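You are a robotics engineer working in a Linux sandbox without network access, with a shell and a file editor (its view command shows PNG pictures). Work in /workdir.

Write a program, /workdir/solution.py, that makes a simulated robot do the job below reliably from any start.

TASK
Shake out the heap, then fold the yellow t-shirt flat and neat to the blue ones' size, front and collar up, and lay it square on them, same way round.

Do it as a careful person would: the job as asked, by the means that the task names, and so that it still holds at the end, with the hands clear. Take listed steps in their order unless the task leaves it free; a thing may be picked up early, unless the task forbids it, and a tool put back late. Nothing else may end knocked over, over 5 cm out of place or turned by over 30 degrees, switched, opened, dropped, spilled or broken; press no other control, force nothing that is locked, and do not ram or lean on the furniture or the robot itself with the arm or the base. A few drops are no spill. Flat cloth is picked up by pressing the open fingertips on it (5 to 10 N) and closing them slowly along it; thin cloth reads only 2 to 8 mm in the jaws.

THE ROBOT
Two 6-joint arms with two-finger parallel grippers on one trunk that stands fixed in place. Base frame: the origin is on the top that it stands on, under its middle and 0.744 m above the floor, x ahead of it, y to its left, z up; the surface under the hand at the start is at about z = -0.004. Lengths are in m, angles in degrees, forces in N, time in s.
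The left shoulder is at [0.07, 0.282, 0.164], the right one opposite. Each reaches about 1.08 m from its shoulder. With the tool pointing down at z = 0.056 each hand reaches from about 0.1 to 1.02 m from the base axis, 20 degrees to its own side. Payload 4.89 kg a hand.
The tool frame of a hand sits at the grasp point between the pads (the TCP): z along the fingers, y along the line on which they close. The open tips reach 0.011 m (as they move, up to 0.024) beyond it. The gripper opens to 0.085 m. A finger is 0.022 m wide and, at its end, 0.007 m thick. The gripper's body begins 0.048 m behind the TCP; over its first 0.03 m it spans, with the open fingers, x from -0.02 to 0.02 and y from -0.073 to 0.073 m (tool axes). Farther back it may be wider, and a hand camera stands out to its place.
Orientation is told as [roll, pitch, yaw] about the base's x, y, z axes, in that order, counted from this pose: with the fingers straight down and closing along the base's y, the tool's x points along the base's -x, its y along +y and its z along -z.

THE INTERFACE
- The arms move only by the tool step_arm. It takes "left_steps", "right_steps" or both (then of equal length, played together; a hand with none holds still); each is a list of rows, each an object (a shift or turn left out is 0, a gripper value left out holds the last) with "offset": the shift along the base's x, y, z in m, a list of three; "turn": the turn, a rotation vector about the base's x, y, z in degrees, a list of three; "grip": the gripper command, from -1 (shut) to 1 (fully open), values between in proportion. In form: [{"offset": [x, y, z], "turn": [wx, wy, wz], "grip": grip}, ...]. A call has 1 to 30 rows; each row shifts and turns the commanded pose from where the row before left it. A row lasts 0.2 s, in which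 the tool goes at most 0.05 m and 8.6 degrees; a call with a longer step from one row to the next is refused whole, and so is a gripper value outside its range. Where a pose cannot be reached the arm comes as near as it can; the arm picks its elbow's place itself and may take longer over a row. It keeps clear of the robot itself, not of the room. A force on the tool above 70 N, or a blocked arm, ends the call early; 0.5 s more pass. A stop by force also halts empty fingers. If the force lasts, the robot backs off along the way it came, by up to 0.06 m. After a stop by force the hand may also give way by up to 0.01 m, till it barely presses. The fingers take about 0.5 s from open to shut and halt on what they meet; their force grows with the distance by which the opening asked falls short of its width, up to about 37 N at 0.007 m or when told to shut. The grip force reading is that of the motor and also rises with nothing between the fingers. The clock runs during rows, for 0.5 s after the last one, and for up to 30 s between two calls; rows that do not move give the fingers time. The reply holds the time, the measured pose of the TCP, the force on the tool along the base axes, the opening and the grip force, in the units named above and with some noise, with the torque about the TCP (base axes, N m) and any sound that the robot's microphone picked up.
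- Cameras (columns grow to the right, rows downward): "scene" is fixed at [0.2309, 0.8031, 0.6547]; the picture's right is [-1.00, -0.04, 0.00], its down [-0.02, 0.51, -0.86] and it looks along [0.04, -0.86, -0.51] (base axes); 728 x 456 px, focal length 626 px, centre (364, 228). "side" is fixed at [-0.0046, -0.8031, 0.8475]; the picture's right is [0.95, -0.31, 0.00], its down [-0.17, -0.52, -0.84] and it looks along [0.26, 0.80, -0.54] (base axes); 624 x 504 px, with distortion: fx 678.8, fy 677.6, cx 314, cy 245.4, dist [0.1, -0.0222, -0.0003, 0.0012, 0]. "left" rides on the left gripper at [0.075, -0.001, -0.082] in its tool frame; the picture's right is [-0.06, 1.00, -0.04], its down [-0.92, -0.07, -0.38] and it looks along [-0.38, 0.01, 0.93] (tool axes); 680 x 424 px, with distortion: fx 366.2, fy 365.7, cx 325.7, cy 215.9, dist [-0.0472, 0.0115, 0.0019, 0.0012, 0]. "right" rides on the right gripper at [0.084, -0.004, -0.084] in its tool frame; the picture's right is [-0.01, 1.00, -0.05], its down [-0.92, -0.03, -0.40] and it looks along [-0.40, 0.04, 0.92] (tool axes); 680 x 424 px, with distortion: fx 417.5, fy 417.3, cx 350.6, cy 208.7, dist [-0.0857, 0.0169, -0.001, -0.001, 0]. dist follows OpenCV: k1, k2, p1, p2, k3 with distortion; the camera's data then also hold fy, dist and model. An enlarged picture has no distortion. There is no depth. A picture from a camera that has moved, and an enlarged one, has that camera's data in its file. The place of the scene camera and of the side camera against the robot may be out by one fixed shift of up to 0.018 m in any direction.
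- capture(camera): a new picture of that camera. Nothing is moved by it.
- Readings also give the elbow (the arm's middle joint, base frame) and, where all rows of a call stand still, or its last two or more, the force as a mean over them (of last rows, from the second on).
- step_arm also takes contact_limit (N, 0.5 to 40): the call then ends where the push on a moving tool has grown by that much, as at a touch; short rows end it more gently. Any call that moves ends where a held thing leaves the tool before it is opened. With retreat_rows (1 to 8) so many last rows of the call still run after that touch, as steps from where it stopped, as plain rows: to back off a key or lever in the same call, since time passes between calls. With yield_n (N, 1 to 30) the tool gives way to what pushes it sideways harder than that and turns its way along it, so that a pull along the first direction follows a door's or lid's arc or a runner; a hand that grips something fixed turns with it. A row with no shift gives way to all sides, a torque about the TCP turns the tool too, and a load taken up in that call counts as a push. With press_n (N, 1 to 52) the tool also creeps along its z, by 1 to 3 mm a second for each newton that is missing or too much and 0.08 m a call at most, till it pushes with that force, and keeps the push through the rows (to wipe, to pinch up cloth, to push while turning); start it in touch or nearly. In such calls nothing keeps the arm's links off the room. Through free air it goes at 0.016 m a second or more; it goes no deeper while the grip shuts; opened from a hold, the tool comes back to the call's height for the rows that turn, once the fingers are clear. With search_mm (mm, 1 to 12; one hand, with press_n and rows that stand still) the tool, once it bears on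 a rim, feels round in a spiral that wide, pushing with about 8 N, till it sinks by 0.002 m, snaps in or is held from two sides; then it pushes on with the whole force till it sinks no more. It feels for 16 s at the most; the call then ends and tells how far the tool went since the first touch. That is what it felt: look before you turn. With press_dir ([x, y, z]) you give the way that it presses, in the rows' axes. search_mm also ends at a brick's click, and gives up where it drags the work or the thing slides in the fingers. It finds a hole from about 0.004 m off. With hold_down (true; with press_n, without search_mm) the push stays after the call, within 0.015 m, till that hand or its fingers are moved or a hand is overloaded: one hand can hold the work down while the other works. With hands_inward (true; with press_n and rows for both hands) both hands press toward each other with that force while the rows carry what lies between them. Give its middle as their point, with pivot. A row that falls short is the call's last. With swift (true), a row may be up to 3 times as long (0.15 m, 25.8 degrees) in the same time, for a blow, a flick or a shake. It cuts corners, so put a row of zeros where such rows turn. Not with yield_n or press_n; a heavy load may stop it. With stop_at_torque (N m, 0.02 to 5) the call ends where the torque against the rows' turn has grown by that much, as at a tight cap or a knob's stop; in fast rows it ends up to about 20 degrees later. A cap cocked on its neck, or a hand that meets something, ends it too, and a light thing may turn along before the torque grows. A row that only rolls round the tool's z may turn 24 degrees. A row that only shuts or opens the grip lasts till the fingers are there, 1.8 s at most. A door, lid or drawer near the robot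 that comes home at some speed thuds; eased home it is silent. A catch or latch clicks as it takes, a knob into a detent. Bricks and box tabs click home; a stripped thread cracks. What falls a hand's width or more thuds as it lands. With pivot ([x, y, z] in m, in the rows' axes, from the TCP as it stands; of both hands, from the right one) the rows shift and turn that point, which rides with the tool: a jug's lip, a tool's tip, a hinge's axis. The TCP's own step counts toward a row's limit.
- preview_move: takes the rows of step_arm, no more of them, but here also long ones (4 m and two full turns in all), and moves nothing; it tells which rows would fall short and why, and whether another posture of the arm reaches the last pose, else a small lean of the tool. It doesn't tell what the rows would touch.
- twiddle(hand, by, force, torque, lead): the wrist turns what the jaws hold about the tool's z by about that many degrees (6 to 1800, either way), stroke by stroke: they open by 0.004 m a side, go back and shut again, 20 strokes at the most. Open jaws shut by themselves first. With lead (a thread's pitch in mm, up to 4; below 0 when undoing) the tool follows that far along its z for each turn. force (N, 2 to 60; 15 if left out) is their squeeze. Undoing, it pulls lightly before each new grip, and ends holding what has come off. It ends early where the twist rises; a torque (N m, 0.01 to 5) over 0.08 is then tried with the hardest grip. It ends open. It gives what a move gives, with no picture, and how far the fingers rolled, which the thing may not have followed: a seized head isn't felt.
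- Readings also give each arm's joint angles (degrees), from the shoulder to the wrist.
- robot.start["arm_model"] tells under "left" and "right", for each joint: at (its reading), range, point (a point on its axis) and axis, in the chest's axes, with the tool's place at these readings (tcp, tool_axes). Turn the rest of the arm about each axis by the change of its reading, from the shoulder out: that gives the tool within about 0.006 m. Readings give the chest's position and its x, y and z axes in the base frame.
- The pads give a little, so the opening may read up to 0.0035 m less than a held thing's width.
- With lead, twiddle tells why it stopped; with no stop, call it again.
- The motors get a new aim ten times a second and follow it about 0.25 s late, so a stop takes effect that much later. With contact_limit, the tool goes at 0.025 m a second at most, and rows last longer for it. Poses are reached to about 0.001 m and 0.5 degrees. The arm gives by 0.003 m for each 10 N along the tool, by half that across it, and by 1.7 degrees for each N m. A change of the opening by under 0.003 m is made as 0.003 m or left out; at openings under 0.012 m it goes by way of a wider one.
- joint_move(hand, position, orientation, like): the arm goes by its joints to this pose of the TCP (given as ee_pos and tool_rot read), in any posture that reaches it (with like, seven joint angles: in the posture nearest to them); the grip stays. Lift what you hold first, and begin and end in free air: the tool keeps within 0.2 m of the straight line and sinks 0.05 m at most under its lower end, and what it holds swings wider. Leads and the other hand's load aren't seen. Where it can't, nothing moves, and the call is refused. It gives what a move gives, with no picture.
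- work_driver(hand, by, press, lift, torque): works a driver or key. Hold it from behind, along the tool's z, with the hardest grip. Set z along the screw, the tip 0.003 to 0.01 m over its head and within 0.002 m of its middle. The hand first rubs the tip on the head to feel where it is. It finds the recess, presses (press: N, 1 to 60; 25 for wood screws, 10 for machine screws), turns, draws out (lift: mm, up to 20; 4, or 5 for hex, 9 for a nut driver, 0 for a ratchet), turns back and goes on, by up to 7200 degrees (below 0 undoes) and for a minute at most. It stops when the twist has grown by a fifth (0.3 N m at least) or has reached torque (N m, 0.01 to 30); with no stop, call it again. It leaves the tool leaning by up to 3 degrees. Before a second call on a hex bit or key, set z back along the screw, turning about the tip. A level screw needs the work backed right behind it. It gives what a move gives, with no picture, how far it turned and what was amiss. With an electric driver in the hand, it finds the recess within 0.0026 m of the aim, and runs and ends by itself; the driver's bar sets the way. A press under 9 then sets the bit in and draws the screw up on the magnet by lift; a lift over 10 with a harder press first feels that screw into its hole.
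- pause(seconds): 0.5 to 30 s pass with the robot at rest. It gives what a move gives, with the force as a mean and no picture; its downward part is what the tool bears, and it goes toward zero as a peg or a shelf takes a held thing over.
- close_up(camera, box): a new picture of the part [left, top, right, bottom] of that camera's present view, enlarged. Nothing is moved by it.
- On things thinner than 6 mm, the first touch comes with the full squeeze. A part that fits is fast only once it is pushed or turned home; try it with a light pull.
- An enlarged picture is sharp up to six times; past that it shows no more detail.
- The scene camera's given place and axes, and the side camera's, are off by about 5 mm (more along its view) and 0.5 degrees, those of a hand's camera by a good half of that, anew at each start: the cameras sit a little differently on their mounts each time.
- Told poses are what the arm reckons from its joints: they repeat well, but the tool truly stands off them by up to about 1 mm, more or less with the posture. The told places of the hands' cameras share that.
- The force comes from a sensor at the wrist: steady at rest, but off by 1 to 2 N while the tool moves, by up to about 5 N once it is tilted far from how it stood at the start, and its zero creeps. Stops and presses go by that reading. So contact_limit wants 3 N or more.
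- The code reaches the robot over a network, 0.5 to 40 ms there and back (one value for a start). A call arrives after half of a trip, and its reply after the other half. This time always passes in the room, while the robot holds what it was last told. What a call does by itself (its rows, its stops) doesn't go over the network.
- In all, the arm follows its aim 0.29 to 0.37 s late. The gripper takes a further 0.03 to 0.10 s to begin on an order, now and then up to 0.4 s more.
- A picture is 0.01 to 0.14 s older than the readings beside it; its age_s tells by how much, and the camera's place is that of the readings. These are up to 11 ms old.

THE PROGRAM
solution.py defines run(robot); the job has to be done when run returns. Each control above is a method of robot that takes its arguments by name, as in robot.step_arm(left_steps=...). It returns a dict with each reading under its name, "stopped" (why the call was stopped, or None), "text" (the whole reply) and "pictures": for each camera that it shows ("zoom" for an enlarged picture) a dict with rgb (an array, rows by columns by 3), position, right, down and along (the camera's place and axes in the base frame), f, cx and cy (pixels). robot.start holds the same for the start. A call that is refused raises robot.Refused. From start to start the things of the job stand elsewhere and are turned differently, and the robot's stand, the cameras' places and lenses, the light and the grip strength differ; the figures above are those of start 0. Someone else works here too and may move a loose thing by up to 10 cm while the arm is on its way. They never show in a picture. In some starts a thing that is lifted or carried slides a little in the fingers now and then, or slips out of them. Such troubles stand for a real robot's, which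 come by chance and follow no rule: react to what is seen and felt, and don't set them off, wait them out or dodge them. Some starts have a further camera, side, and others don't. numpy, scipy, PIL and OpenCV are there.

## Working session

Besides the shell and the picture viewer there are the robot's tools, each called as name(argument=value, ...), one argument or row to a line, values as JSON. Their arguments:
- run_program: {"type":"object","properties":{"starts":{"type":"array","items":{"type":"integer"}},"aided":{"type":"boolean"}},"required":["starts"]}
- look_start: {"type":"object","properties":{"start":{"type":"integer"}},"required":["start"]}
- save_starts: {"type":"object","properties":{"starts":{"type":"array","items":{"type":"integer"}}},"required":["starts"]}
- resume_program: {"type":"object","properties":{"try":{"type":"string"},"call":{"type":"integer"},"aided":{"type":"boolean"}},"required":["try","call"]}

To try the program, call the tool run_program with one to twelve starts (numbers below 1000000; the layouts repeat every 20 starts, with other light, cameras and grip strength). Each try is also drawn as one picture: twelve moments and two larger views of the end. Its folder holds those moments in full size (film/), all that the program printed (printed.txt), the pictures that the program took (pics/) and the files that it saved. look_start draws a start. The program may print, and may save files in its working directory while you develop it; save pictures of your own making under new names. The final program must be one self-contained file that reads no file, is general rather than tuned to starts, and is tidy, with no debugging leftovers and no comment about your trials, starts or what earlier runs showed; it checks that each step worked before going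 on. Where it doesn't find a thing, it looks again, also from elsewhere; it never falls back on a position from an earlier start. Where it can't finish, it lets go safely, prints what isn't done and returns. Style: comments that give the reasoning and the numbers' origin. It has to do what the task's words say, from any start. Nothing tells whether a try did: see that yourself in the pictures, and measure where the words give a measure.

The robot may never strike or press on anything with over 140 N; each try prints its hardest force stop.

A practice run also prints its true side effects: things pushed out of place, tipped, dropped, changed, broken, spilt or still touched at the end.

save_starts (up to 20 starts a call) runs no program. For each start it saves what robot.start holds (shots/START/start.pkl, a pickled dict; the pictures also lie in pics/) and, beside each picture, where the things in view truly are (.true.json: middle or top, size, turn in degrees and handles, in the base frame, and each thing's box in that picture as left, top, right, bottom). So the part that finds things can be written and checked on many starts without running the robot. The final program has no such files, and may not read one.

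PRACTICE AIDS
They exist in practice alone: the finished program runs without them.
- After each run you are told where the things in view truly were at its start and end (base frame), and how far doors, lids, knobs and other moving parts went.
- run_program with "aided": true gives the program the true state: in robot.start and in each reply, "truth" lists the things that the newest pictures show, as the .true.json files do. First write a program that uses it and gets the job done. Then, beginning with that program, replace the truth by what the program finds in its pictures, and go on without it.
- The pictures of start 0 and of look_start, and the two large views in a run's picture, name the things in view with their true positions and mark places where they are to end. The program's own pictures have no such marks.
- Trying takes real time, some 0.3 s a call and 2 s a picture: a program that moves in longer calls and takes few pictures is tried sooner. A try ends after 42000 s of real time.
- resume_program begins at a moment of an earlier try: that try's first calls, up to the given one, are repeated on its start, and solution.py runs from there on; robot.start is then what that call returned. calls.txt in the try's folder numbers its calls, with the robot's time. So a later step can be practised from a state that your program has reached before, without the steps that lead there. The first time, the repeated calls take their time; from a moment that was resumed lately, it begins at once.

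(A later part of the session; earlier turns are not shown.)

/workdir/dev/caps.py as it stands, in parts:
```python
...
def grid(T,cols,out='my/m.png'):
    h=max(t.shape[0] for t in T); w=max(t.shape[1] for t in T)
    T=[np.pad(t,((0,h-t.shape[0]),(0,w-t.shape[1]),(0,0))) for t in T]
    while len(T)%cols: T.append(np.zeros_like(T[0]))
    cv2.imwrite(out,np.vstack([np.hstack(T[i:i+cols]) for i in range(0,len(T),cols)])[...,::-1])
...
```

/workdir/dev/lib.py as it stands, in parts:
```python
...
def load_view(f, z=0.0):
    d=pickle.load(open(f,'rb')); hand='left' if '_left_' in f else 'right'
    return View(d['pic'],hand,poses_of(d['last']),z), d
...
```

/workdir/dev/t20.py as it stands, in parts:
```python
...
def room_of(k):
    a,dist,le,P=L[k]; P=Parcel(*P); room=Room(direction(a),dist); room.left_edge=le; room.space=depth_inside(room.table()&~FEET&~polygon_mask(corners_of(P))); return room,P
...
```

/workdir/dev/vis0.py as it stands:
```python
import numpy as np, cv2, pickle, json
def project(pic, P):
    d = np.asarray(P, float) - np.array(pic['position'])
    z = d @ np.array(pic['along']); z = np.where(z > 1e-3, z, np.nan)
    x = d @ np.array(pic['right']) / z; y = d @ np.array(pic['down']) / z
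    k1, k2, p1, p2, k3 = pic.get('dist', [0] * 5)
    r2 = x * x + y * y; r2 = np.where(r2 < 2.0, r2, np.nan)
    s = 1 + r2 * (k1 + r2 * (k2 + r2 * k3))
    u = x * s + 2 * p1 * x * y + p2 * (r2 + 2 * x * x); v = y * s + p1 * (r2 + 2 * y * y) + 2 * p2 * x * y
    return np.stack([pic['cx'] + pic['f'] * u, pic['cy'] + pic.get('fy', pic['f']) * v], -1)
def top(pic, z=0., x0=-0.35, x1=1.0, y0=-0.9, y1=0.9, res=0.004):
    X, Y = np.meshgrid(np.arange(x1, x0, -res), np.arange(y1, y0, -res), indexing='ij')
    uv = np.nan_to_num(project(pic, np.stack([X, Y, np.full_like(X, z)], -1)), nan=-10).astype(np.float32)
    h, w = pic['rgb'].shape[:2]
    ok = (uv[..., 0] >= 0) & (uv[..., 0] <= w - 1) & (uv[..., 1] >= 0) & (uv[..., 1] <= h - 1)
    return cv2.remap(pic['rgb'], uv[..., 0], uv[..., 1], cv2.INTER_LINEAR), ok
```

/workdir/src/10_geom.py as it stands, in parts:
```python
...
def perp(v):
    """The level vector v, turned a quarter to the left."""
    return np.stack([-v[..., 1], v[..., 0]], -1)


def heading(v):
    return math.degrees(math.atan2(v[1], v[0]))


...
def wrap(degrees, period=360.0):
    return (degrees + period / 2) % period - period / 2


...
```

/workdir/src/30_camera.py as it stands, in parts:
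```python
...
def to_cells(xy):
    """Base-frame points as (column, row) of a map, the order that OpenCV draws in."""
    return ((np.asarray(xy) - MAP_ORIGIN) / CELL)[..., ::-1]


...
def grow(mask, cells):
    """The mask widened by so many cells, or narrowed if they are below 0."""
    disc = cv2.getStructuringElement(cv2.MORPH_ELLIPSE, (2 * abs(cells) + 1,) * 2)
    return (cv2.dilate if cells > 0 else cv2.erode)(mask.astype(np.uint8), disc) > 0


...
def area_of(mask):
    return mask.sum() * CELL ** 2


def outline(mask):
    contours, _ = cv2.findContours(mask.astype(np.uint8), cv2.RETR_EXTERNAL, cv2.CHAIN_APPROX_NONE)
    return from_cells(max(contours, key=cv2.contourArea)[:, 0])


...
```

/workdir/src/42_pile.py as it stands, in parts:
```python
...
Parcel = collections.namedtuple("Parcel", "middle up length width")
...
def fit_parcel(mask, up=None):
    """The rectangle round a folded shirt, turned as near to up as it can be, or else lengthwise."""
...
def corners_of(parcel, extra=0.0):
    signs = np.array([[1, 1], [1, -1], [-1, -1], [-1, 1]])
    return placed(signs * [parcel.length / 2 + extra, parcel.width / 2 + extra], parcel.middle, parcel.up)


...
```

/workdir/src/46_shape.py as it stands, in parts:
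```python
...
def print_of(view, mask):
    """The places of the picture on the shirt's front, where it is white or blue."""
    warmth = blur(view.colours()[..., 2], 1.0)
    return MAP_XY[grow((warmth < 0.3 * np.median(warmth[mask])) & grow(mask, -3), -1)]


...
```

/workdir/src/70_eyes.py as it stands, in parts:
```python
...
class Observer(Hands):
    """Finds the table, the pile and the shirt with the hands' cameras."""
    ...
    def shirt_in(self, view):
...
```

```bash
cd /workdir && ls runs/016_start78 runs/022_start78; cat runs/022_start78/log.txt | cut -c1-260; cat runs/022_start78/printed.txt; cat dev/t22.py dev/t20.py dev/lib.py dev/fake.py dev/seen.py dev/caps.py dev/seg.py
```

```text
runs/016_start78:
calls.txt
cap_002_left_.pkl
cap_003_right_.pkl
cap_005_right_.pkl
cap_009_left_shut.pkl
cap_010_right_shut.pkl
cap_012_side_hang.pkl
cap_013_scene_hang.pkl
cap_014_left_hang.pkl
cap_016_side_over.pkl
cap_017_scene_over.pkl
cap_018_left_over.pkl
cap_022_right_end.pkl
cap_024_right_obl.pkl
cap_026_right_obl.pkl
film
film.png
log.txt
pics
printed.txt
seen_005_yellow_.pkl
solution.py
start.pkl

runs/022_start78:
calls.txt
cap_002_left_.pkl
cap_003_right_.pkl
cap_005_right_.pkl
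cap_011_left_over.pkl
cap_012_right_over.pkl
cap_014_left_open.pkl
cap_015_right_open.pkl
cap_018_right_end.pkl
cap_020_right_obl.pkl
cap_022_right_obl.pkl
film
film.png
log.txt
pics
printed.txt
seen_005_yellow_.pkl
solution.py
start.pkl
[    1  184.9 #2]   cap left  [[0.325, -0.025, 0.001], [0.413, -0.042, 0.002], [0.429, 0.051, 0.008], [0.332, 0.07, 0.006]] [0.355, -0.031, -0.003] 0.27 0.03
[    2  184.9 #3]   cap right  [[0.325, -0.025, 0.001], [0.413, -0.042, 0.002], [0.429, 0.051, 0.008], [0.332, 0.07, 0.006]] [0.355, -0.031, -0.003] 0.27 0.03
[    3  186.4 #4]   3r swift=True l:[0.3555,0.3672,0.4007] F[0.0,-0.7,0.5] o85.2 r:[0.4178,0.089,0.3724] F[0.1,1.7,-0.1] o85.2
[    4  186.4 #5]   cap right  [[0.325, -0.025, 0.001], [0.413, -0.042, 0.002], [0.429, 0.051, 0.008], [0.332, 0.07, 0.006]] [0.355, -0.031, -0.003] 0.27 0.03
[    4  186.4 #5] Parcel(middle=array([0.38348121, 0.06987226]), up=array([-0.2923717 , -0.95630476]), length=np.float64(0.2176209892261847), width=np.float64(0.19148285540227644)) Parcel(middle=array([ 0.30669744, -0.1875544 ]), up=array([ 0.99965732, -0.0261
[    4  186.4 #5] == planned [1.969, ['right', 'left'], '<(13, 2, 6)>'] cpu 0.1
[    4  186.4 #5] [[0.323, -0.113, 0.217, -91.5, -9.997, 0.262, 0.321, -0.266, 0.218, 88.5, -7.254, -6.884], [0.252, -0.108, 0.156, -91.5, -6.884, 7.254, 0.247, -0.261, 0.155, 88.5, -9.997, 0.262], [0.222, -0.106, 0.079, -91.5, 0.262, 9.997, 0.221, -0.257, 0.0
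[    6  189.5 #6]   10r swift=True l:[0.341,0.1861,0.0698] F[-0.1,-0.1,0.5] o53.2 r:[0.4937,0.1414,0.07] F[-0.4,1.6,0.2] o56.4
[   20  190.9 #7]   3r l:[0.3413,0.1853,0.0226] F[-2.6,-1.1,10.1] o54.4 r:[0.4892,0.1432,0.0226] F[-1.0,0.9,6.6] o56.8
[   56  192.6 #8]   5r l:[0.3354,0.1627,0.0274] F[1.6,1.7,10.0] o7.6 r:[0.4815,0.119,0.0281] F[0.1,3.6,6.0] o7.2
[  113  196.3 #9]   15r swift=True l:[0.4475,-0.1178,0.2959] F[0.0,-0.9,0.2] o6.4 r:[0.4436,-0.2706,0.2965] F[-0.2,1.0,-0.3] o6.4
[  185  199.8 #10]   13r l:[0.222,-0.1071,0.0803] F[1.2,0.1,1.4] o6.4 r:[0.221,-0.2568,0.0801] F[0.1,1.3,0.5] o6.4
[  186  199.8 #11]   cap left over [[0.384, -0.131, 0.038], [0.372, -0.247, 0.039], [0.305, -0.234, 0.043], [0.333, -0.137, 0.044]] [0.407, -0.193, 0.038] 0.27 0.077
[  188  199.8 #12]   cap right over [[0.384, -0.131, 0.038], [0.372, -0.247, 0.039], [0.305, -0.234, 0.043], [0.333, -0.137, 0.044]] [0.407, -0.193, 0.038] 0.27 0.077
[  213  201.1 #13]   3r l:[0.1967,-0.1061,0.0748] F[0.9,-0.2,-0.2] o61.6 r:[0.196,-0.2569,0.0766] F[0.3,1.4,0.3] o62.0
[  214  201.1 #14]   cap left open [[0.385, -0.132, 0.037], [0.373, -0.248, 0.039], [0.306, -0.234, 0.043], [0.335, -0.138, 0.044]] [0.408, -0.196, 0.038] 0.29 0.069
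[  215  201.1 #15]   cap right open [[0.385, -0.132, 0.037], [0.373, -0.248, 0.039], [0.306, -0.234, 0.043], [0.335, -0.138, 0.044]] [0.408, -0.196, 0.038] 0.29 0.069
[  226  202.3 #16]   2r l:[0.1969,-0.1013,0.1246] F[-0.2,-0.3,0.4] o61.6 r:[0.1987,-0.2529,0.1261] F[-0.2,1.2,-0.2] o62.0
[  227  203.8 #17]   3r swift=True l:[0.1623,0.1372,0.2509] F[-0.2,-0.4,0.4] o61.6 r:[0.3055,-0.1457,0.3716] F[0.2,0.2,0.1] o84.8
[  228  203.8 #18]   cap right end [[0.386, -0.132, 0.037], [0.373, -0.248, 0.039], [0.306, -0.234, 0.044], [0.335, -0.138, 0.044]] [0.408, -0.196, 0.038] 0.29 0.071
[  231  206.8 #19]   11r swift=True l:[0.3551,0.3676,0.2506] F[0.0,-1.0,-0.1] o61.6 r:[0.3111,-0.0601,0.1821] F[0.8,1.0,0.0] o84.8
[  232  206.8 #20]   cap right obl [[0.386, -0.132, 0.037], [0.373, -0.248, 0.039], [0.306, -0.234, 0.044], [0.335, -0.138, 0.044]] [0.408, -0.196, 0.038] 0.29 0.071
[  234  208.8 #21]   6r swift=True l:[0.3547,0.3672,0.2508] F[0.3,-0.8,0.1] o61.6 r:[0.1791,-0.1839,0.1823] F[0.4,-0.2,0.8] o84.8
[  234  208.8 #22]   cap right obl [[0.386, -0.132, 0.037], [0.373, -0.248, 0.039], [0.306, -0.234, 0.044], [0.335, -0.138, 0.044]] [0.408, -0.196, 0.038] 0.29 0.071
[  234  208.8 #22] END
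exec(open('/workdir/dev/seg.py').read().split("def job")[0])
F=['014_start78/seen_070','014_start78/seen_058','014_start64/seen_057','014_start68/seen_070','014_start60/seen_097','014_start73/seen_060','017_start78/seen_033','018_start78/seen_030','020_start78/seen_015','019_start78/seen_037','014_start78/seen_091','014_start68/seen_091','014_start64/seen_078','016_start78/seen_005']
T=[]
for f in F:
    f=glob.glob('runs/'+f+'*yellow*')[0]; v,m,d=refind(f); inner=grow(m,-8)
    if area_of(m)>0.1: s=fit_shirt(m); inner&=polygon_mask(on_shirt(s,[[0.03,-0.11],[0.03,0.11],[0.39,0.11],[0.39,-0.11]]))
    L=blur(v.colours()[...,0],2.0); dark=cv2.morphologyEx(L,cv2.MORPH_BLACKHAT,cv2.getStructuringElement(cv2.MORPH_ELLIPSE,(21,21)))*inner
    print(f[5:30],[round(area_of(dark>t)*1e4,1) for t in (0.08,0.12,0.16,0.2,0.25)])
    c=np.round(to_cells(outline(m).mean(0))).astype(int); sl=(slice(c[1]-135,c[1]+135),slice(c[0]-135,c[0]+135))
    T.append(np.vstack([v.rgb[sl],gray(dark[sl],0,0.3)]))
grid(T,7)
exec(open('/workdir/dev/lib.py').read())
from multiprocessing import Pool
cv2.setNumThreads(1)
L=pickle.load(open('dev/layouts.pkl','rb'))
st=np.array([[0.4,0.3,0.3,0,0,0],[0.4,-0.2,0.3,0,0,0.]])
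def room_of(k):
    a,dist,le,P=L[k]; P=Parcel(*P); room=Room(direction(a),dist); room.left_edge=le; room.space=depth_inside(room.table()&~FEET&~polygon_mask(corners_of(P))); return room,P
def job(k):
    room,P=room_of(k); t=time.process_time(); R=folding_places(room,st,P); out=f'{k} pile {np.round(P.middle,2)} {heading(P.up):.0f} cpu {time.process_time()-t:.0f} n {len(R)}'
    rng=np.random.default_rng(1)
    for p in R[:2]:
        c=lambda o,al:[(lambda q: round(q.cost) if q else 99)(plan_tracks(room,tr,st)) for tr in folding_moves(Shirt(o,al,1.0,None,None),P,0)]
        ok=np.mean([np.array(c(p.origin+0.012*rng.normal(size=2),direction(heading(p.along)+3*rng.normal())))<99 for _ in range(8)],0)
        out+=f' | {p.cost:.0f} {np.round(p.origin,2)} {heading(p.along):.0f} gap {sample(room.space,placed(RIM,p.origin,p.along)).min():.3f} {c(p.origin,p.along)} {np.round(ok,1)}'
    return out
if __name__=='__main__':
    with Pool(2) as p:
        for o in p.imap(job,[int(a) for a in sys.argv[1:]] or sorted(L)): print(o,flush=True)
import glob, pickle, json, sys, time, os
for _f in sorted(glob.glob('/workdir/src/*.py')):
    exec(compile(open(_f).read(), _f, 'exec'))
sys.path.insert(0,'/workdir/dev')
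from caps import grid
np.set_printoptions(precision=3, suppress=True, linewidth=200)
def pose_from(p, rpy):
    R = Rotation.from_euler('xyz', rpy, degrees=True); z = R.apply(UP)
    lean = unit(z[:2]) * math.degrees(math.acos(min(1, z[2])))
    rest = Rotation.from_rotvec([-lean[1], lean[0], 0], degrees=True).inv() * R
    return pose(p, p[2], rest.as_rotvec(degrees=True)[2], lean)
def poses_of(r): return {h: pose_from(r[h+'_ee_pos'], r[h+'_tool_rot']) for h in HANDS}
WALLS=[(-10,.709),(14,.621),(7.5,.741),(14.5,.669),(11,.629),(-2.5,.739),(-5.5,.703),(4,.729),(32,.563),(4.5,.703),(-2,.725),(9,.737),(8,.707),(-4.5,.739),(0,.663),(-8,.715),(-12.5,.663),(-10,.721),(3,.711),(-5,.651)]
import re
def start_of(f): return int(re.search(r'start(\d+)',f)[1])
def load_view(f, z=0.0):
    d=pickle.load(open(f,'rb')); hand='left' if '_left_' in f else 'right'
    return View(d['pic'],hand,poses_of(d['last']),z), d
def crop(im, box=(0.05,0.75,-0.2,0.6)):
    (c0,r0),(c1,r1)=np.round(to_cells([[box[0],box[2]],[box[1],box[3]]])).astype(int); return im[r0:r1,c0:c1]
def gray(a,lo,hi): return np.repeat((np.clip((a-lo)/(hi-lo),0,1)*255).astype(np.uint8)[...,None],3,-1)
def table_of(f,v):
    a,dist=WALLS[start_of(f)%20]; n=direction(a)
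    t=(MAP_XY@n<dist-0.012)&(MAP_XY[...,0]>-0.06)&(MAP_XY[...,1]>-0.55)&(np.linalg.norm(MAP_XY,axis=-1)>0.07)
    for h in HANDS: t&=np.abs(MAP_XY-BASE[h][:2]).max(-1)>0.108
    e=find_table_edge([v],[a+90])
    if e[2]>0.05: t&=MAP_XY@e[0]<e[1]-0.012
    return t&v.seen,perp(n)
def shirt_of(f,z=0.0):
    v,d=load_view(f,z); t,g=table_of(f,v); p=find_blue(v,t); p=grow(largest_part(p),0) if grow(p,-12).any() else p&False
    return v,d,find_shirt(v,t&~grow(p,3),g),p
def sub(path, old, new, count=1):
    s=open(path).read(); assert old in s, (path, old); open(path,'w').write(s.replace(old,new,count))
# kinematic stand-in for the robot, to catch programming errors: shows a fixed table picture
exec(open('/workdir/dev/lib.py').read())
class Fake:
    Refused=RuntimeError
    def __init__(s,k):
        s.start=pickle.load(open(f'/workdir/shots/{k}/start.pkl','rb')); s.r={a:b for a,b in s.start.items() if a!='pictures'}; s.r['text']=''
        s.cams={h:HandCamera(s.start['pictures'][h],poses_of(s.r)[h]) for h in HANDS}
        vs=[load_view(f)[0] for p in ('005_left','008_left','003_right','009_right') for f in glob.glob(f'/workdir/runs/006_start{k}/cap_{p}*.pkl')]
        num=sum(v.rgb*(blur(grow(v.seen,-12),6)[...,None]*v.seen[...,None]*3**i+1e-6) for i,v in enumerate(vs)); den=sum(blur(grow(v.seen,-12),6)[...,None]*v.seen[...,None]*3**i+1e-6 for i,v in enumerate(vs)); s.map=(num/den).astype(np.uint8)
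    def step_arm(s,left_steps=None,right_steps=None,swift=False,contact_limit=None):
        s.r['stopped']=None
        for h,rows in (('left',left_steps),('right',right_steps)):
            for row in rows or []:
                assert np.linalg.norm(row['offset'])<=0.05*(3 if swift else 1) and np.linalg.norm(row['turn'])<=8.6*(3 if swift else 1),row
                s.r[h+'_ee_pos']=(np.array(s.r[h+'_ee_pos'])+row['offset']).round(4).tolist()
                s.r[h+'_tool_rot']=(Rotation.from_rotvec(row['turn'],degrees=True)*Rotation.from_euler('xyz',s.r[h+'_tool_rot'],degrees=True)).as_euler('xyz',degrees=True).tolist()
                if 'grip' in row: s.r[h+'_opening']=max(0.002,(row['grip']+1)/2*0.085)
                if contact_limit and s.r[h+'_ee_pos'][2]<0.02: s.r['stopped']='touch'; break
        s.r['time_s']+=0.2*len(left_steps or right_steps)+0.5; return dict(s.r)
    def capture(s,camera):
        if camera not in HANDS: return dict(pictures={camera:s.start['pictures'][camera]})
        p=s.cams[camera].at(poses_of(s.r)[camera]); p['dist']=[0]*5; H,W=p['rgb'].shape[:2]; u,v=np.meshgrid(np.arange(W),np.arange(H))
        d=((u-p['cx'])/p['f'])[...,None]*p['right']+((v-p['cy'])/p.get('fy',p['f']))[...,None]*p['down']+p['along']
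        xy=p['position'][:2]-d[...,:2]/d[...,2:]*p['position'][2]; p['rgb']=np.clip(cv2.remap(s.map,to_cells(xy).astype(np.float32),None,cv2.INTER_LINEAR)+np.random.normal(size=(H,W,3))*1.5,0,255).astype(np.uint8)
        return dict(pictures={camera:p})
os.makedirs('/tmp/fake_start1',exist_ok=True); os.chdir('/tmp/fake_start1'); os.system('rm -f *')
G={}; exec(open('/workdir/solution.py').read(),G); G['SIM_LIMIT']=float(sys.argv[2]); G['run'](Fake(int(sys.argv[1])))
# viewer for seen_*.pkl: COLS R SCALE files -> my/m.png
exec(open('/workdir/dev/lib.py').read())
def load_seen(f):
    d=pickle.load(open(f,'rb')); v=View(d['pic'],d['hand'],d['poses'],d['height'])
    m=np.unpackbits(d['mask'])[:MAP_XY[...,0].size].reshape(MAP_XY.shape[:2])>0
    return v,m,d
def room_of(d):
    r=Room(*d['room'][:2]); r.left_edge,r.table_z=d['room'][2:]
    if d['pile']: r.space=depth_inside(r.table()&~FEET&~polygon_mask(corners_of(Parcel(*d['pile']))))
    return r
def draw(f,R,S,fit=True,mask=None,vd=None):
    v,m,d=vd or load_seen(f)
    if mask is not None: m=mask
    o=outline(m); c=(o.min(0)+o.max(0))/2
    n=int(2*R/CELL*S); g=(np.arange(n)+0.5)/n*2*R-R
    xy=np.stack(np.meshgrid(c[0]-g,c[1]-g,indexing='ij'),-1)
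    px=project(v.picture,np.dstack([xy,np.full((n,n),d['height'])])).astype(np.float32)
    im=cv2.remap(v.picture['rgb'],px,None,cv2.INTER_CUBIC)
    P=lambda p: np.round(((c-np.asarray(p)[...,:2]+R)/(2*R)*n)[...,::-1]).astype(np.int32)
    for p in P(o)[::2]: cv2.circle(im,tuple(map(int,p)),0,(255,0,0),-1)
    txt=re.sub(r'.*runs/\d+_start|\.pkl|seen_|yellow_','',f)
    if 'yellow' in f and fit:
        s=fit_shirt(m); t2=f'a{area_of(m):.3f} m{s.matched.sum()} s{s.size:.2f} F{int(front_is_up(v,m,s))}'
        if s.matched.sum()>60:
            for p,k in zip(P(on_shirt(s,RIM)),s.matched): cv2.circle(im,tuple(map(int,p)),1,(0,255,0) if k else (0,0,0),-1)
        cv2.putText(im,t2,(3,n-5),0,0.42,(255,255,255),1)
    t=d['truth'].get('shirt')
    if t:
        for p,col in zip(t['own_corners']+[t['neck']],[(255,0,0),(255,0,255),(0,200,0),(0,255,255),(0,0,255)]): cv2.circle(im,tuple(map(int,P(p))),4,col,1)
    cv2.putText(im,txt,(3,12),0,0.42,(255,255,255),1)
    return im
if __name__=='__main__':
    grid([draw(f,float(sys.argv[2]),float(sys.argv[3])) for f in sys.argv[4:]],int(sys.argv[1]))
import sys, glob, pickle, re, numpy as np, cv2
sys.path.insert(0,'/workdir/dev')
from vis0 import project
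def tile(f, w, marks=True):
    d=pickle.load(open(f,'rb')); im=d['pic']['rgb'].copy()
    if marks:
      for t in d.get('truth') or []:
        if 'own_corners' in t:
            for p,c in zip(t['own_corners']+[t['neck']],[(255,0,0),(255,0,255),(0,255,0),(0,255,255),(0,0,255)]):
                uv=project(d['pic'],p)
                if np.isfinite(uv).all(): cv2.circle(im,tuple(int(v) for v in uv),4,c,1)
    im=cv2.resize(im,(w,int(w*im.shape[0]/im.shape[1])),interpolation=cv2.INTER_AREA if w<im.shape[1] else cv2.INTER_CUBIC)
    h=int(w*0.624); out=np.zeros((h,w,3),np.uint8)
    if im.shape[0]>h+2: im=cv2.resize(im,(int(w*h/im.shape[0]),h))
    out[:im.shape[0],:im.shape[1]]=im[:h]
    cv2.putText(out,re.sub(r'.*runs/|\.pkl|cap_','',f),(3,14),0,0.5,(255,0,0),1)
    return out
def grid(T,cols,out='my/m.png'):
    h=max(t.shape[0] for t in T); w=max(t.shape[1] for t in T)
    T=[np.pad(t,((0,h-t.shape[0]),(0,w-t.shape[1]),(0,0))) for t in T]
    while len(T)%cols: T.append(np.zeros_like(T[0]))
    cv2.imwrite(out,np.vstack([np.hstack(T[i:i+cols]) for i in range(0,len(T),cols)])[...,::-1])
if __name__=='__main__':
    grid([tile(f,int(sys.argv[2])) for f in sys.argv[3:]],int(sys.argv[1]))
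# re-run the shirt finder on saved views; cache masks in /tmp/seg_TAG.pkl ; show those that differ most from the reference
exec(open('/workdir/dev/seen.py').read().split("if __name__")[0])
from multiprocessing import Pool
cv2.setNumThreads(1)
def refind(f):
    v,m,d=load_seen(f); o=Observer.__new__(Observer); o.room=room_of(d); o.pile=Parcel(*d['pile']); return v,o.shirt_in(v),d
def job(f):
    m=refind(f)[1]; return np.packbits(m if m is not None else np.zeros(MAP_XY.shape[:2],bool))
un=lambda p: np.unpackbits(p)[:MAP_XY[...,0].size].reshape(MAP_XY.shape[:2])>0
def dist(a,b):
    if not a.any() or not b.any(): return 1.0
    return max(np.abs(sample(depth_inside(a),outline(b))).max(),np.abs(sample(depth_inside(b),outline(a))).max())
if __name__=='__main__':
    tag,ref=sys.argv[1:3]; fs=sys.argv[3:]
    with Pool(2) as p: R=dict(zip(fs,p.map(job,fs)))
    pickle.dump(R,open(f'/workdir/my/seg_{tag}.pkl','wb'))
    REF=pickle.load(open(f'/workdir/my/seg_{ref}.pkl','rb')) if ref!='-' else {}
    old=lambda f: un(REF[f] if f in REF else pickle.load(open(f,'rb'))['mask'])
    D=sorted(((dist(un(R[f]),old(f)),f) for f in fs),reverse=True); print(len(D),np.round([d for d,f in D[:40]],3))
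    T=[]
    for dd,f in D[:24]:
        if dd<0.007: break
        m=un(R[f]); T.append(draw(f,0.3,1.05,False,m if m.any() else old(f)))
    if T: grid(T,6)
```

```bash
cd /workdir && python3 dev/caps.py 3 600 runs/016_start78/cap_*end.pkl runs/022_start78/cap_*end.pkl runs/022_start78/cap_*obl.pkl runs/016_start78/cap_*obl.pkl; ls runs/014_start*/cap_*stack* | head -50
```

```text
runs/014_start64/cap_080_right_stack.pkl
runs/014_start78/cap_093_right_stack.pkl
runs/014_start78/cap_101_right_stack.pkl
```

View /workdir/my/m.png

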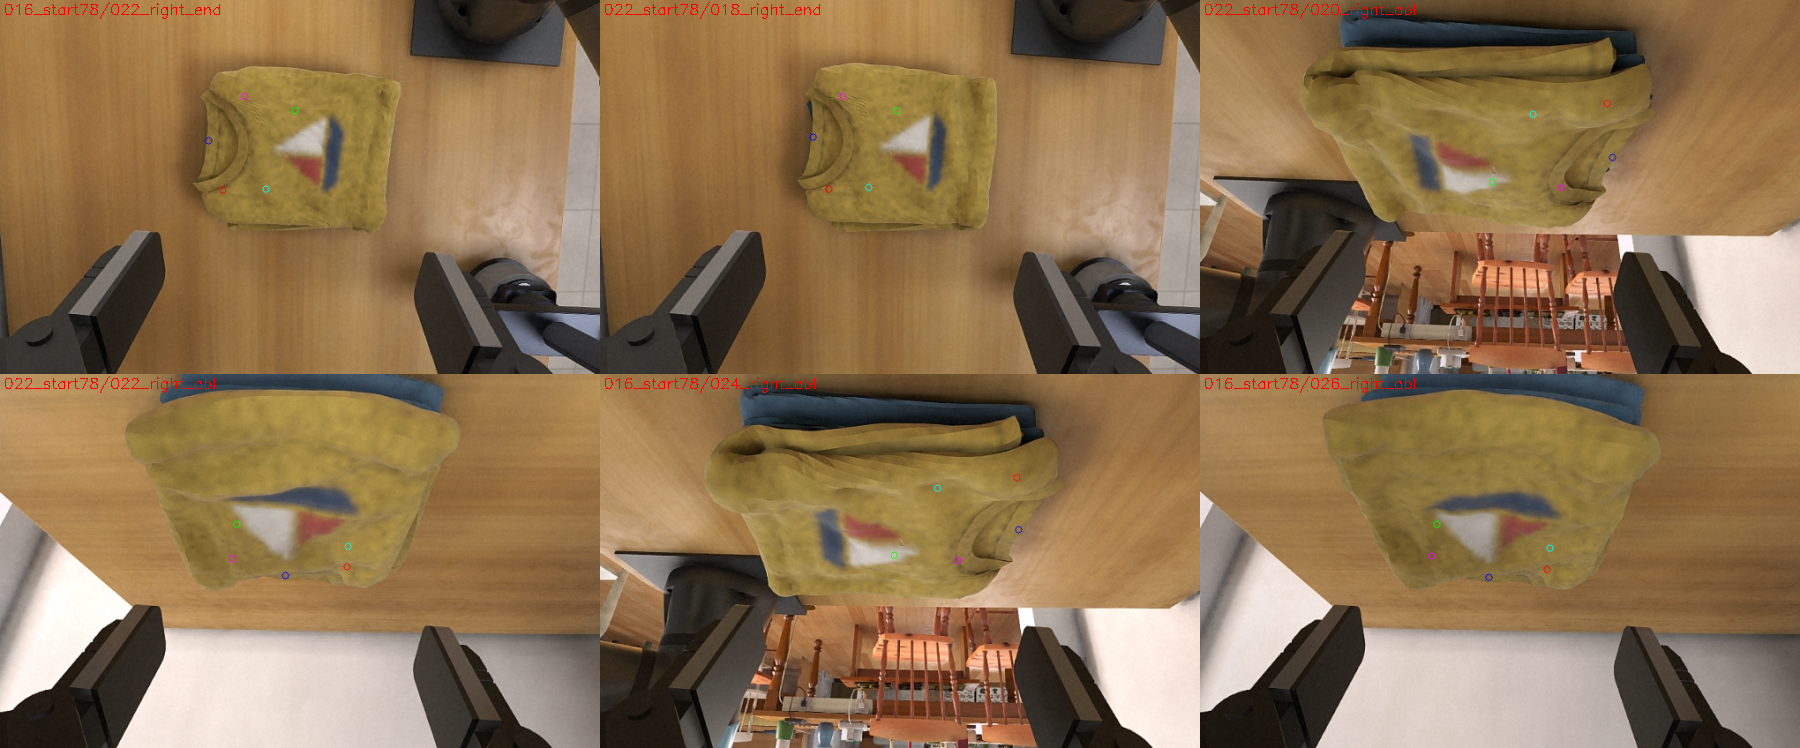

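```bash
cd /workdir && cat dev/pinches.py; python3 dev/pinches.py runs/014_* 2>&1 | cut -c1-220 | head -120
```

```text
import sys,re
for f in sys.argv[1:]:
    L=open(f).read().split('\n'); out=[]; tag=''
    for a,b in zip(L,L[1:]):
        if '>>' in a: tag=a.split('>> ')[1][:4]
        for h in 'lr':
            g=[re.search(' '+h+r':(\[.*?\]) F(\[.*?\]) o([-\d.]+)',l) for l in (a,b)]
            if all(g) and eval(g[0][1])[2]<0.09 and float(g[0][3])>25 and float(g[1][3])<15:
                out.append(f"{tag}{h}{eval(g[0][2])[2]:.0f}/{eval(g[1][2])[2]:.0f}:{g[1][3]}")
    print(f.split('start')[1][:4],' '.join(out))
Traceback (most recent call last):
  File "/workdir/dev/pinches.py", line 3, in <module>
    L=open(f).read().split('\n'); out=[]; tag=''
      ~~~~^^^
IsADirectoryError: [Errno 21] Is a directory: 'runs/014_start60'
```

```bash
cd /workdir && cat > dev/t23.py <<'EOF'
exec(open('/workdir/dev/seg.py').read().split("def job")[0])
T=[]
for run,cap in (('016_start78','cap_022_right_end.pkl'),('022_start78','cap_018_right_end.pkl'),('014_start78','cap_101_right_stack.pkl')):
    d=pickle.load(open(sorted(glob.glob(f'runs/{run}/seen_*yellow*'))[-1],'rb'))
    o=Observer.__new__(Observer); o.room=room_of(d); o.pile=Parcel(*d['pile'])
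    for h in (0.045,0.055):
        v,c=load_view(f'runs/{run}/{cap}',o.room.table_z+h); m=o.shirt_in(v)
        p=fit_parcel(m,o.pile.up); rel=lambda x:(np.asarray(x)-o.pile.middle)@np.array([o.pile.up,perp(o.pile.up)]).T
        r=rel(outline(m)); print(run,h,'mid',rel(p.middle),'turn',round(wrap(heading(p.up)-heading(o.pile.up)),1),'size',round(p.length,3),round(p.width,3),'pile',round(o.pile.length,3),round(o.pile.width,3),'ext',r.min(0),r.max(0),'fill',round(area_of(m)/p.length/p.width,3),'print',rel(print_of(v,m).mean(0)),o.pile_moved)
    for t in c['truth']: print({k:x for k,x in t.items() if k!='box'})
    im=v.rgb.copy(); im[grow(m,1)&~m]=(255,0,0); cv2.polylines(im,[np.round(to_cells(corners_of(o.pile))).astype(np.int32)],True,(0,0,255))
    cc=np.round(to_cells(o.pile.middle)).astype(int); T.append(cv2.resize(im[cc[1]-90:cc[1]+90,cc[0]-90:cc[0]+90],None,fx=3,fy=3))
grid(T,3)
EOF
python3 dev/t23.py
```

```text
016_start78 0.045 mid [-0.003  0.002] turn 0.5 size 0.235 0.201 pile 0.209 0.175 ext [-0.123 -0.099] [0.122 0.105] fill 0.949 print [-0.032 -0.006] False
016_start78 0.055 mid [-0.003  0.001] turn 1.5 size 0.229 0.196 pile 0.209 0.175 ext [-0.121 -0.097] [0.118 0.103] fill 0.951 print [-0.031 -0.006] False
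{'name': 'yellow t-shirt', 'centre': [0.291, -0.187, 0.047], 'corners': [[0.403, -0.273, 0.044], [0.409, -0.102, 0.04], [0.204, -0.097, 0.054], [0.19, -0.272, 0.061]], 'top_z': 0.072, 'own_corners': [[0.393, -0.132, 0.037], [0.37, -0.249, 0.038], [0.308, -0.235, 0.043], [0.338, -0.137, 0.044]], 'lies_open': 0.29, 'neck': [0.413, -0.193, 0.038]}
{'name': 'folded blue t-shirt', 'centre': [0.311, -0.188, 0.025], 'corners': [[0.397, -0.285, 0.031], [0.403, -0.099, 0.032], [0.199, -0.116, 0.027], [0.195, -0.256, 0.016]], 'top_z': 0.036}
{'name': 'folded blue t-shirt', 'centre': [0.305, -0.182, 0.005], 'corners': [[0.386, -0.282, 0.012], [0.424, -0.126, 0.011], [0.197, -0.106, 0.009], [0.186, -0.245, 0.008]], 'top_z': 0.015}
022_start78 0.045 mid [-0.007  0.   ] turn 3.5 size 0.233 0.205 pile 0.209 0.175 ext [-0.123 -0.1  ] [0.116 0.107] fill 0.937 print [-0.035 -0.008] False
022_start78 0.055 mid [-0.008  0.001] turn 1.5 size 0.226 0.2 pile 0.209 0.175 ext [-0.121 -0.098] [0.114 0.105] fill 0.941 print [-0.035 -0.008] False
{'name': 'yellow t-shirt', 'centre': [0.288, -0.187, 0.046], 'corners': [[0.4, -0.274, 0.053], [0.399, -0.096, 0.036], [0.198, -0.098, 0.055], [0.198, -0.274, 0.062]], 'top_z': 0.071, 'own_corners': [[0.386, -0.132, 0.037], [0.373, -0.248, 0.039], [0.306, -0.234, 0.044], [0.335, -0.138, 0.044]], 'lies_open': 0.29, 'neck': [0.408, -0.196, 0.038]}
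{'name': 'folded blue t-shirt', 'centre': [0.311, -0.188, 0.025], 'corners': [[0.396, -0.285, 0.031], [0.403, -0.098, 0.032], [0.199, -0.116, 0.025], [0.195, -0.257, 0.024]], 'top_z': 0.036}
{'name': 'folded blue t-shirt', 'centre': [0.305, -0.182, 0.005], 'corners': [[0.386, -0.282, 0.012], [0.424, -0.126, 0.011], [0.197, -0.106, 0.008], [0.186, -0.245, 0.007]], 'top_z': 0.015}
014_start78 0.045 mid [0.005 0.003] turn 0.5 size 0.23 0.193 pile 0.209 0.175 ext [-0.111 -0.097] [0.122 0.1  ] fill 0.966 print [-0.074 -0.002] False
014_start78 0.055 mid [0.005 0.003] turn 1.5 size 0.224 0.189 pile 0.209 0.175 ext [-0.107 -0.095] [0.119 0.098] fill 0.967 print [-0.072 -0.002] False
{'name': 'yellow t-shirt', 'centre': [0.294, -0.186, 0.048], 'corners': [[0.419, -0.263, 0.048], [0.407, -0.092, 0.043], [0.209, -0.098, 0.053], [0.203, -0.272, 0.045]], 'top_z': 0.076, 'own_corners': [[0.37, -0.151, 0.053], [0.381, -0.248, 0.066], [0.291, -0.235, 0.044], [0.301, -0.138, 0.045]], 'lies_open': 0.28, 'neck': [0.373, -0.186, 0.044]}
{'name': 'folded blue t-shirt', 'centre': [0.311, -0.188, 0.025], 'corners': [[0.396, -0.285, 0.031], [0.403, -0.099, 0.032], [0.198, -0.117, 0.026], [0.194, -0.256, 0.026]], 'top_z': 0.036}
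{'name': 'folded blue t-shirt', 'centre': [0.305, -0.182, 0.005], 'corners': [[0.386, -0.282, 0.012], [0.424, -0.126, 0.011], [0.197, -0.106, 0.008], [0.186, -0.245, 0.007]], 'top_z': 0.015}
```

View /workdir/my/m.png

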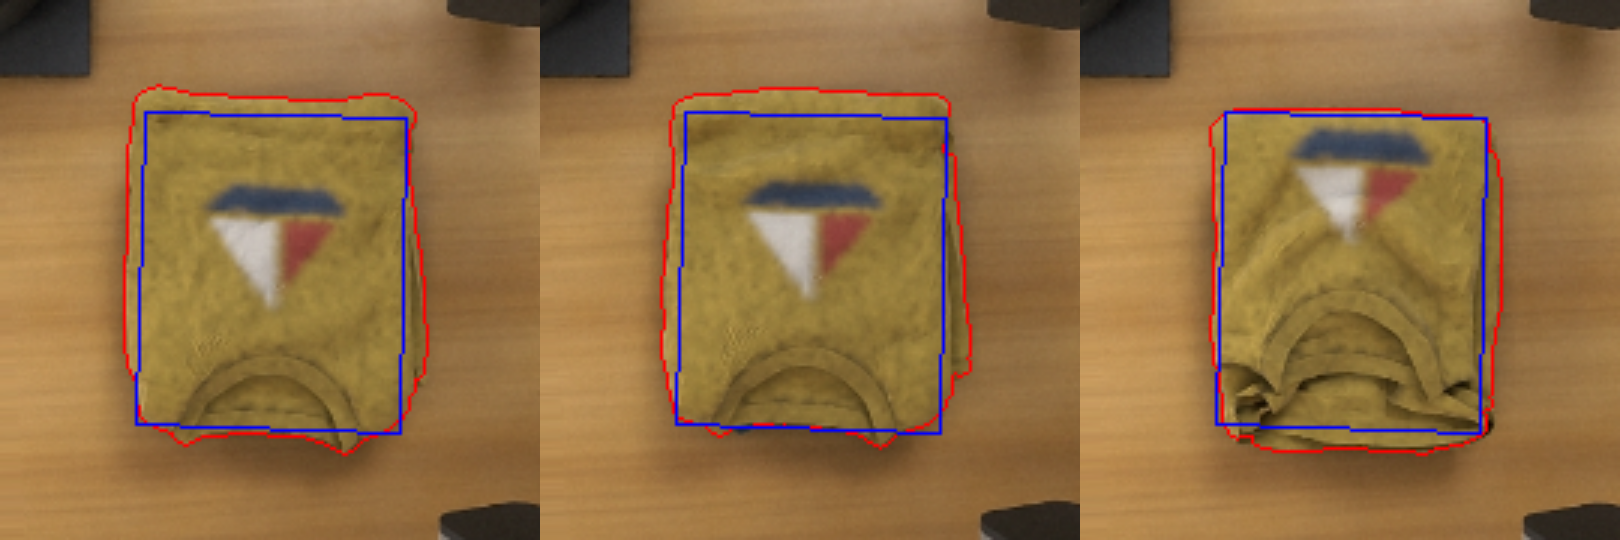

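```bash
cd /workdir && python3 dev/pinches.py runs/014_*/log.txt; python3 - <<'EOF'
import pickle,glob
for f in sorted(glob.glob('/workdir/runs/014_start78/cap_*'))[:6]+sorted(glob.glob('/workdir/runs/014_start78/cap_*'))[-8:]:
    d=pickle.load(open(f,'rb'))
    for t in d['truth'] or []:
        if 'blue' in t['name']: print(f[-28:],t['centre'],t['corners'],t['top_z'])
EOF
```

```text
60/l drawl5/16:4.0 drawl8/14:2.5 sprel6/8:3.1 sprer7/11:1.9 drawl4/18:2.8 sprel5/9:2.8 sprer5/37:2.8 lay_l2/7:2.8 lay_r5/6:3.1 lay_l2/4:2.5 lay_r5/6:2.8 foldl4/7:3.1 foldr6/10:4.3 foldl3/6:3.7 foldr6/11:4.3
61/l drawl1/14:6.5 sprel9/15:2.9 sprer9/16:1.9 drawl5/10:2.4 drawl7/11:2.4 sprel11/8:2.9 sprer5/2:2.9 drawl8/17:4.8 sprel15/22:1.6 sprer10/17:3.6 lay_l10/11:3.2 lay_r0/5:2.4 drawl0/6:2.4
64/l drawl4/13:3.9 drawl5/2:3.1 sprel8/45:2.7 sprer5/10:2.7 lay_l5/4:3.5 lay_r4/4:2.7 foldl2/8:3.1 foldr4/11:3.9 foldl4/8:3.1 foldr4/10:2.3 foldl5/9:2.0 foldr4/8:3.5 stacl3/11:7.0 stacr4/19:7.4
65/l drawl6/21:3.5
66/l drawl4/12:4.7 drawl6/10:4.0 sprel5/28:2.8 sprer6/8:3.1 lay_l5/6:0.0 lay_r3/6:3.7 lay_l5/6:0.0 lay_r3/4:3.1 lay_l5/9:1.9 lay_r1/4:3.7 lay_l4/7:3.1 lay_r2/3:3.7 foldl7/4:1.9 foldr7/11:1.9
68/l drawl3/7:4.8 drawl11/13:3.3 drawl8/4:3.7 sprel8/23:3.0 sprer9/39:3.7 lay_l6/2:3.0 lay_r4/10:3.3 foldl0/3:3.0 foldr7/33:3.7 foldl2/7:2.2 foldr8/9:3.0 foldl3/7:3.7 foldr7/10:2.2
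73/l drawl6/15:3.6 drawl5/5:2.8 sprel6/3:2.0 sprer9/17:3.6 lay_l5/9:3.6 lay_r7/10:2.8 lay_l9/18:2.8 lay_r4/7:2.8 drawl5/9:1.6 drawl5/3:3.6 sprel6/6:3.2 sprer4/5:3.6
74/l drawl7/18:3.6 drawl5/8:3.2 sprel7/16:2.3 sprer5/11:2.3 lay_l0/5:2.3 lay_r4/8:2.9 drawl4/10:5.6 sprel12/13:4.3 sprer7/12:3.6 drawl6/10:2.9 drawl7/3:2.9
75/l drawl6/17:4.5 drawl8/11:2.0 sprel3/6:2.5 sprer5/12:1.7
77/l drawl7/13:3.2 drawl5/3:2.9 sprel4/27:2.6 sprer7/12:3.2 lay_l4/8:2.6 lay_r4/8:1.9 drawl6/5:2.9 drawl9/12:3.2 sprel6/25:1.9 sprer7/16:3.5 drawl9/13:3.2
78/l drawl3/13:6.4 drawl6/7:3.2 sprel8/20:4.0 sprer3/7:2.8 lay_l3/8:2.0 lay_r3/7:2.4 lay_l4/8:3.6 lay_r2/5:2.8 foldl1/7:3.2 foldr8/12:4.0 foldl2/5:2.4 foldr9/11:3.6 foldl6/8:3.2 foldr3/6:2.4 stacl5/18:7.2 stacr4/14:6.8
79/l drawl2/10:3.6 drawl5/4:2.9 sprel2/1:2.2 sprer5/9:3.6 drawl6/3:3.6 drawl8/14:1.4 sprel8/4:2.5 sprer6/4:3.6
14_start78/cap_002_left_.pkl [0.311, -0.188, 0.026] [[0.397, -0.285, 0.031], [0.403, -0.099, 0.032], [0.199, -0.117, 0.028], [0.195, -0.256, 0.027]] 0.036
14_start78/cap_002_left_.pkl [0.305, -0.182, 0.005] [[0.386, -0.282, 0.012], [0.424, -0.126, 0.011], [0.197, -0.106, 0.009], [0.186, -0.245, 0.008]] 0.016
4_start78/cap_006_right_.pkl [0.311, -0.188, 0.026] [[0.397, -0.285, 0.031], [0.403, -0.099, 0.032], [0.199, -0.117, 0.028], [0.195, -0.256, 0.027]] 0.036
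4_start78/cap_006_right_.pkl [0.305, -0.182, 0.005] [[0.386, -0.282, 0.012], [0.424, -0.126, 0.011], [0.197, -0.106, 0.009], [0.186, -0.245, 0.008]] 0.016
14_start78/cap_014_left_.pkl [0.311, -0.188, 0.026] [[0.397, -0.285, 0.031], [0.403, -0.099, 0.032], [0.199, -0.117, 0.028], [0.195, -0.256, 0.027]] 0.036
14_start78/cap_014_left_.pkl [0.305, -0.182, 0.005] [[0.386, -0.282, 0.012], [0.424, -0.126, 0.011], [0.197, -0.106, 0.009], [0.186, -0.245, 0.008]] 0.016
rt78/cap_020_scene_shake.pkl [0.311, -0.188, 0.026] [[0.397, -0.285, 0.031], [0.403, -0.099, 0.032], [0.199, -0.117, 0.028], [0.195, -0.256, 0.027]] 0.036
rt78/cap_020_scene_shake.pkl [0.305, -0.182, 0.005] [[0.386, -0.282, 0.012], [0.424, -0.126, 0.011], [0.197, -0.106, 0.009], [0.186, -0.245, 0.008]] 0.016
78/cap_058_left_lay_flat.pkl [0.311, -0.188, 0.026] [[0.397, -0.285, 0.031], [0.403, -0.099, 0.032], [0.199, -0.117, 0.028], [0.195, -0.256, 0.027]] 0.036
78/cap_058_left_lay_flat.pkl [0.305, -0.182, 0.005] [[0.386, -0.282, 0.012], [0.424, -0.126, 0.011], [0.197, -0.106, 0.009], [0.186, -0.245, 0.008]] 0.016
78/cap_070_left_lay_flat.pkl [0.311, -0.188, 0.026] [[0.397, -0.285, 0.031], [0.403, -0.099, 0.032], [0.199, -0.117, 0.028], [0.195, -0.256, 0.027]] 0.036
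78/cap_070_left_lay_flat.pkl [0.305, -0.182, 0.005] [[0.386, -0.282, 0.012], [0.424, -0.126, 0.011], [0.197, -0.106, 0.009], [0.186, -0.245, 0.008]] 0.016
8/cap_077_left_fold_over.pkl [0.311, -0.188, 0.026] [[0.397, -0.285, 0.031], [0.403, -0.099, 0.032], [0.199, -0.117, 0.028], [0.195, -0.256, 0.027]] 0.036
8/cap_077_left_fold_over.pkl [0.305, -0.182, 0.005] [[0.386, -0.282, 0.012], [0.424, -0.126, 0.011], [0.197, -0.106, 0.009], [0.186, -0.245, 0.008]] 0.016
8/cap_084_left_fold_over.pkl [0.311, -0.188, 0.026] [[0.397, -0.285, 0.031], [0.403, -0.099, 0.032], [0.199, -0.117, 0.028], [0.195, -0.256, 0.027]] 0.036
8/cap_084_left_fold_over.pkl [0.305, -0.182, 0.005] [[0.386, -0.282, 0.012], [0.424, -0.126, 0.011], [0.197, -0.106, 0.009], [0.186, -0.245, 0.008]] 0.016
8/cap_091_left_fold_over.pkl [0.311, -0.188, 0.026] [[0.397, -0.285, 0.031], [0.403, -0.099, 0.032], [0.199, -0.117, 0.028], [0.195, -0.256, 0.027]] 0.036
8/cap_091_left_fold_over.pkl [0.305, -0.182, 0.005] [[0.386, -0.282, 0.012], [0.424, -0.126, 0.011], [0.197, -0.106, 0.009], [0.186, -0.245, 0.008]] 0.016
rt78/cap_093_right_stack.pkl [0.311, -0.188, 0.026] [[0.397, -0.285, 0.031], [0.403, -0.099, 0.032], [0.199, -0.117, 0.028], [0.195, -0.256, 0.027]] 0.036
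rt78/cap_093_right_stack.pkl [0.305, -0.182, 0.005] [[0.386, -0.282, 0.012], [0.424, -0.126, 0.011], [0.197, -0.106, 0.009], [0.186, -0.245, 0.008]] 0.016
rt78/cap_101_right_stack.pkl [0.311, -0.188, 0.025] [[0.396, -0.285, 0.031], [0.403, -0.099, 0.032], [0.198, -0.117, 0.026], [0.194, -0.256, 0.026]] 0.036
rt78/cap_101_right_stack.pkl [0.305, -0.182, 0.005] [[0.386, -0.282, 0.012], [0.424, -0.126, 0.011], [0.197, -0.106, 0.008], [0.186, -0.245, 0.007]] 0.015
```

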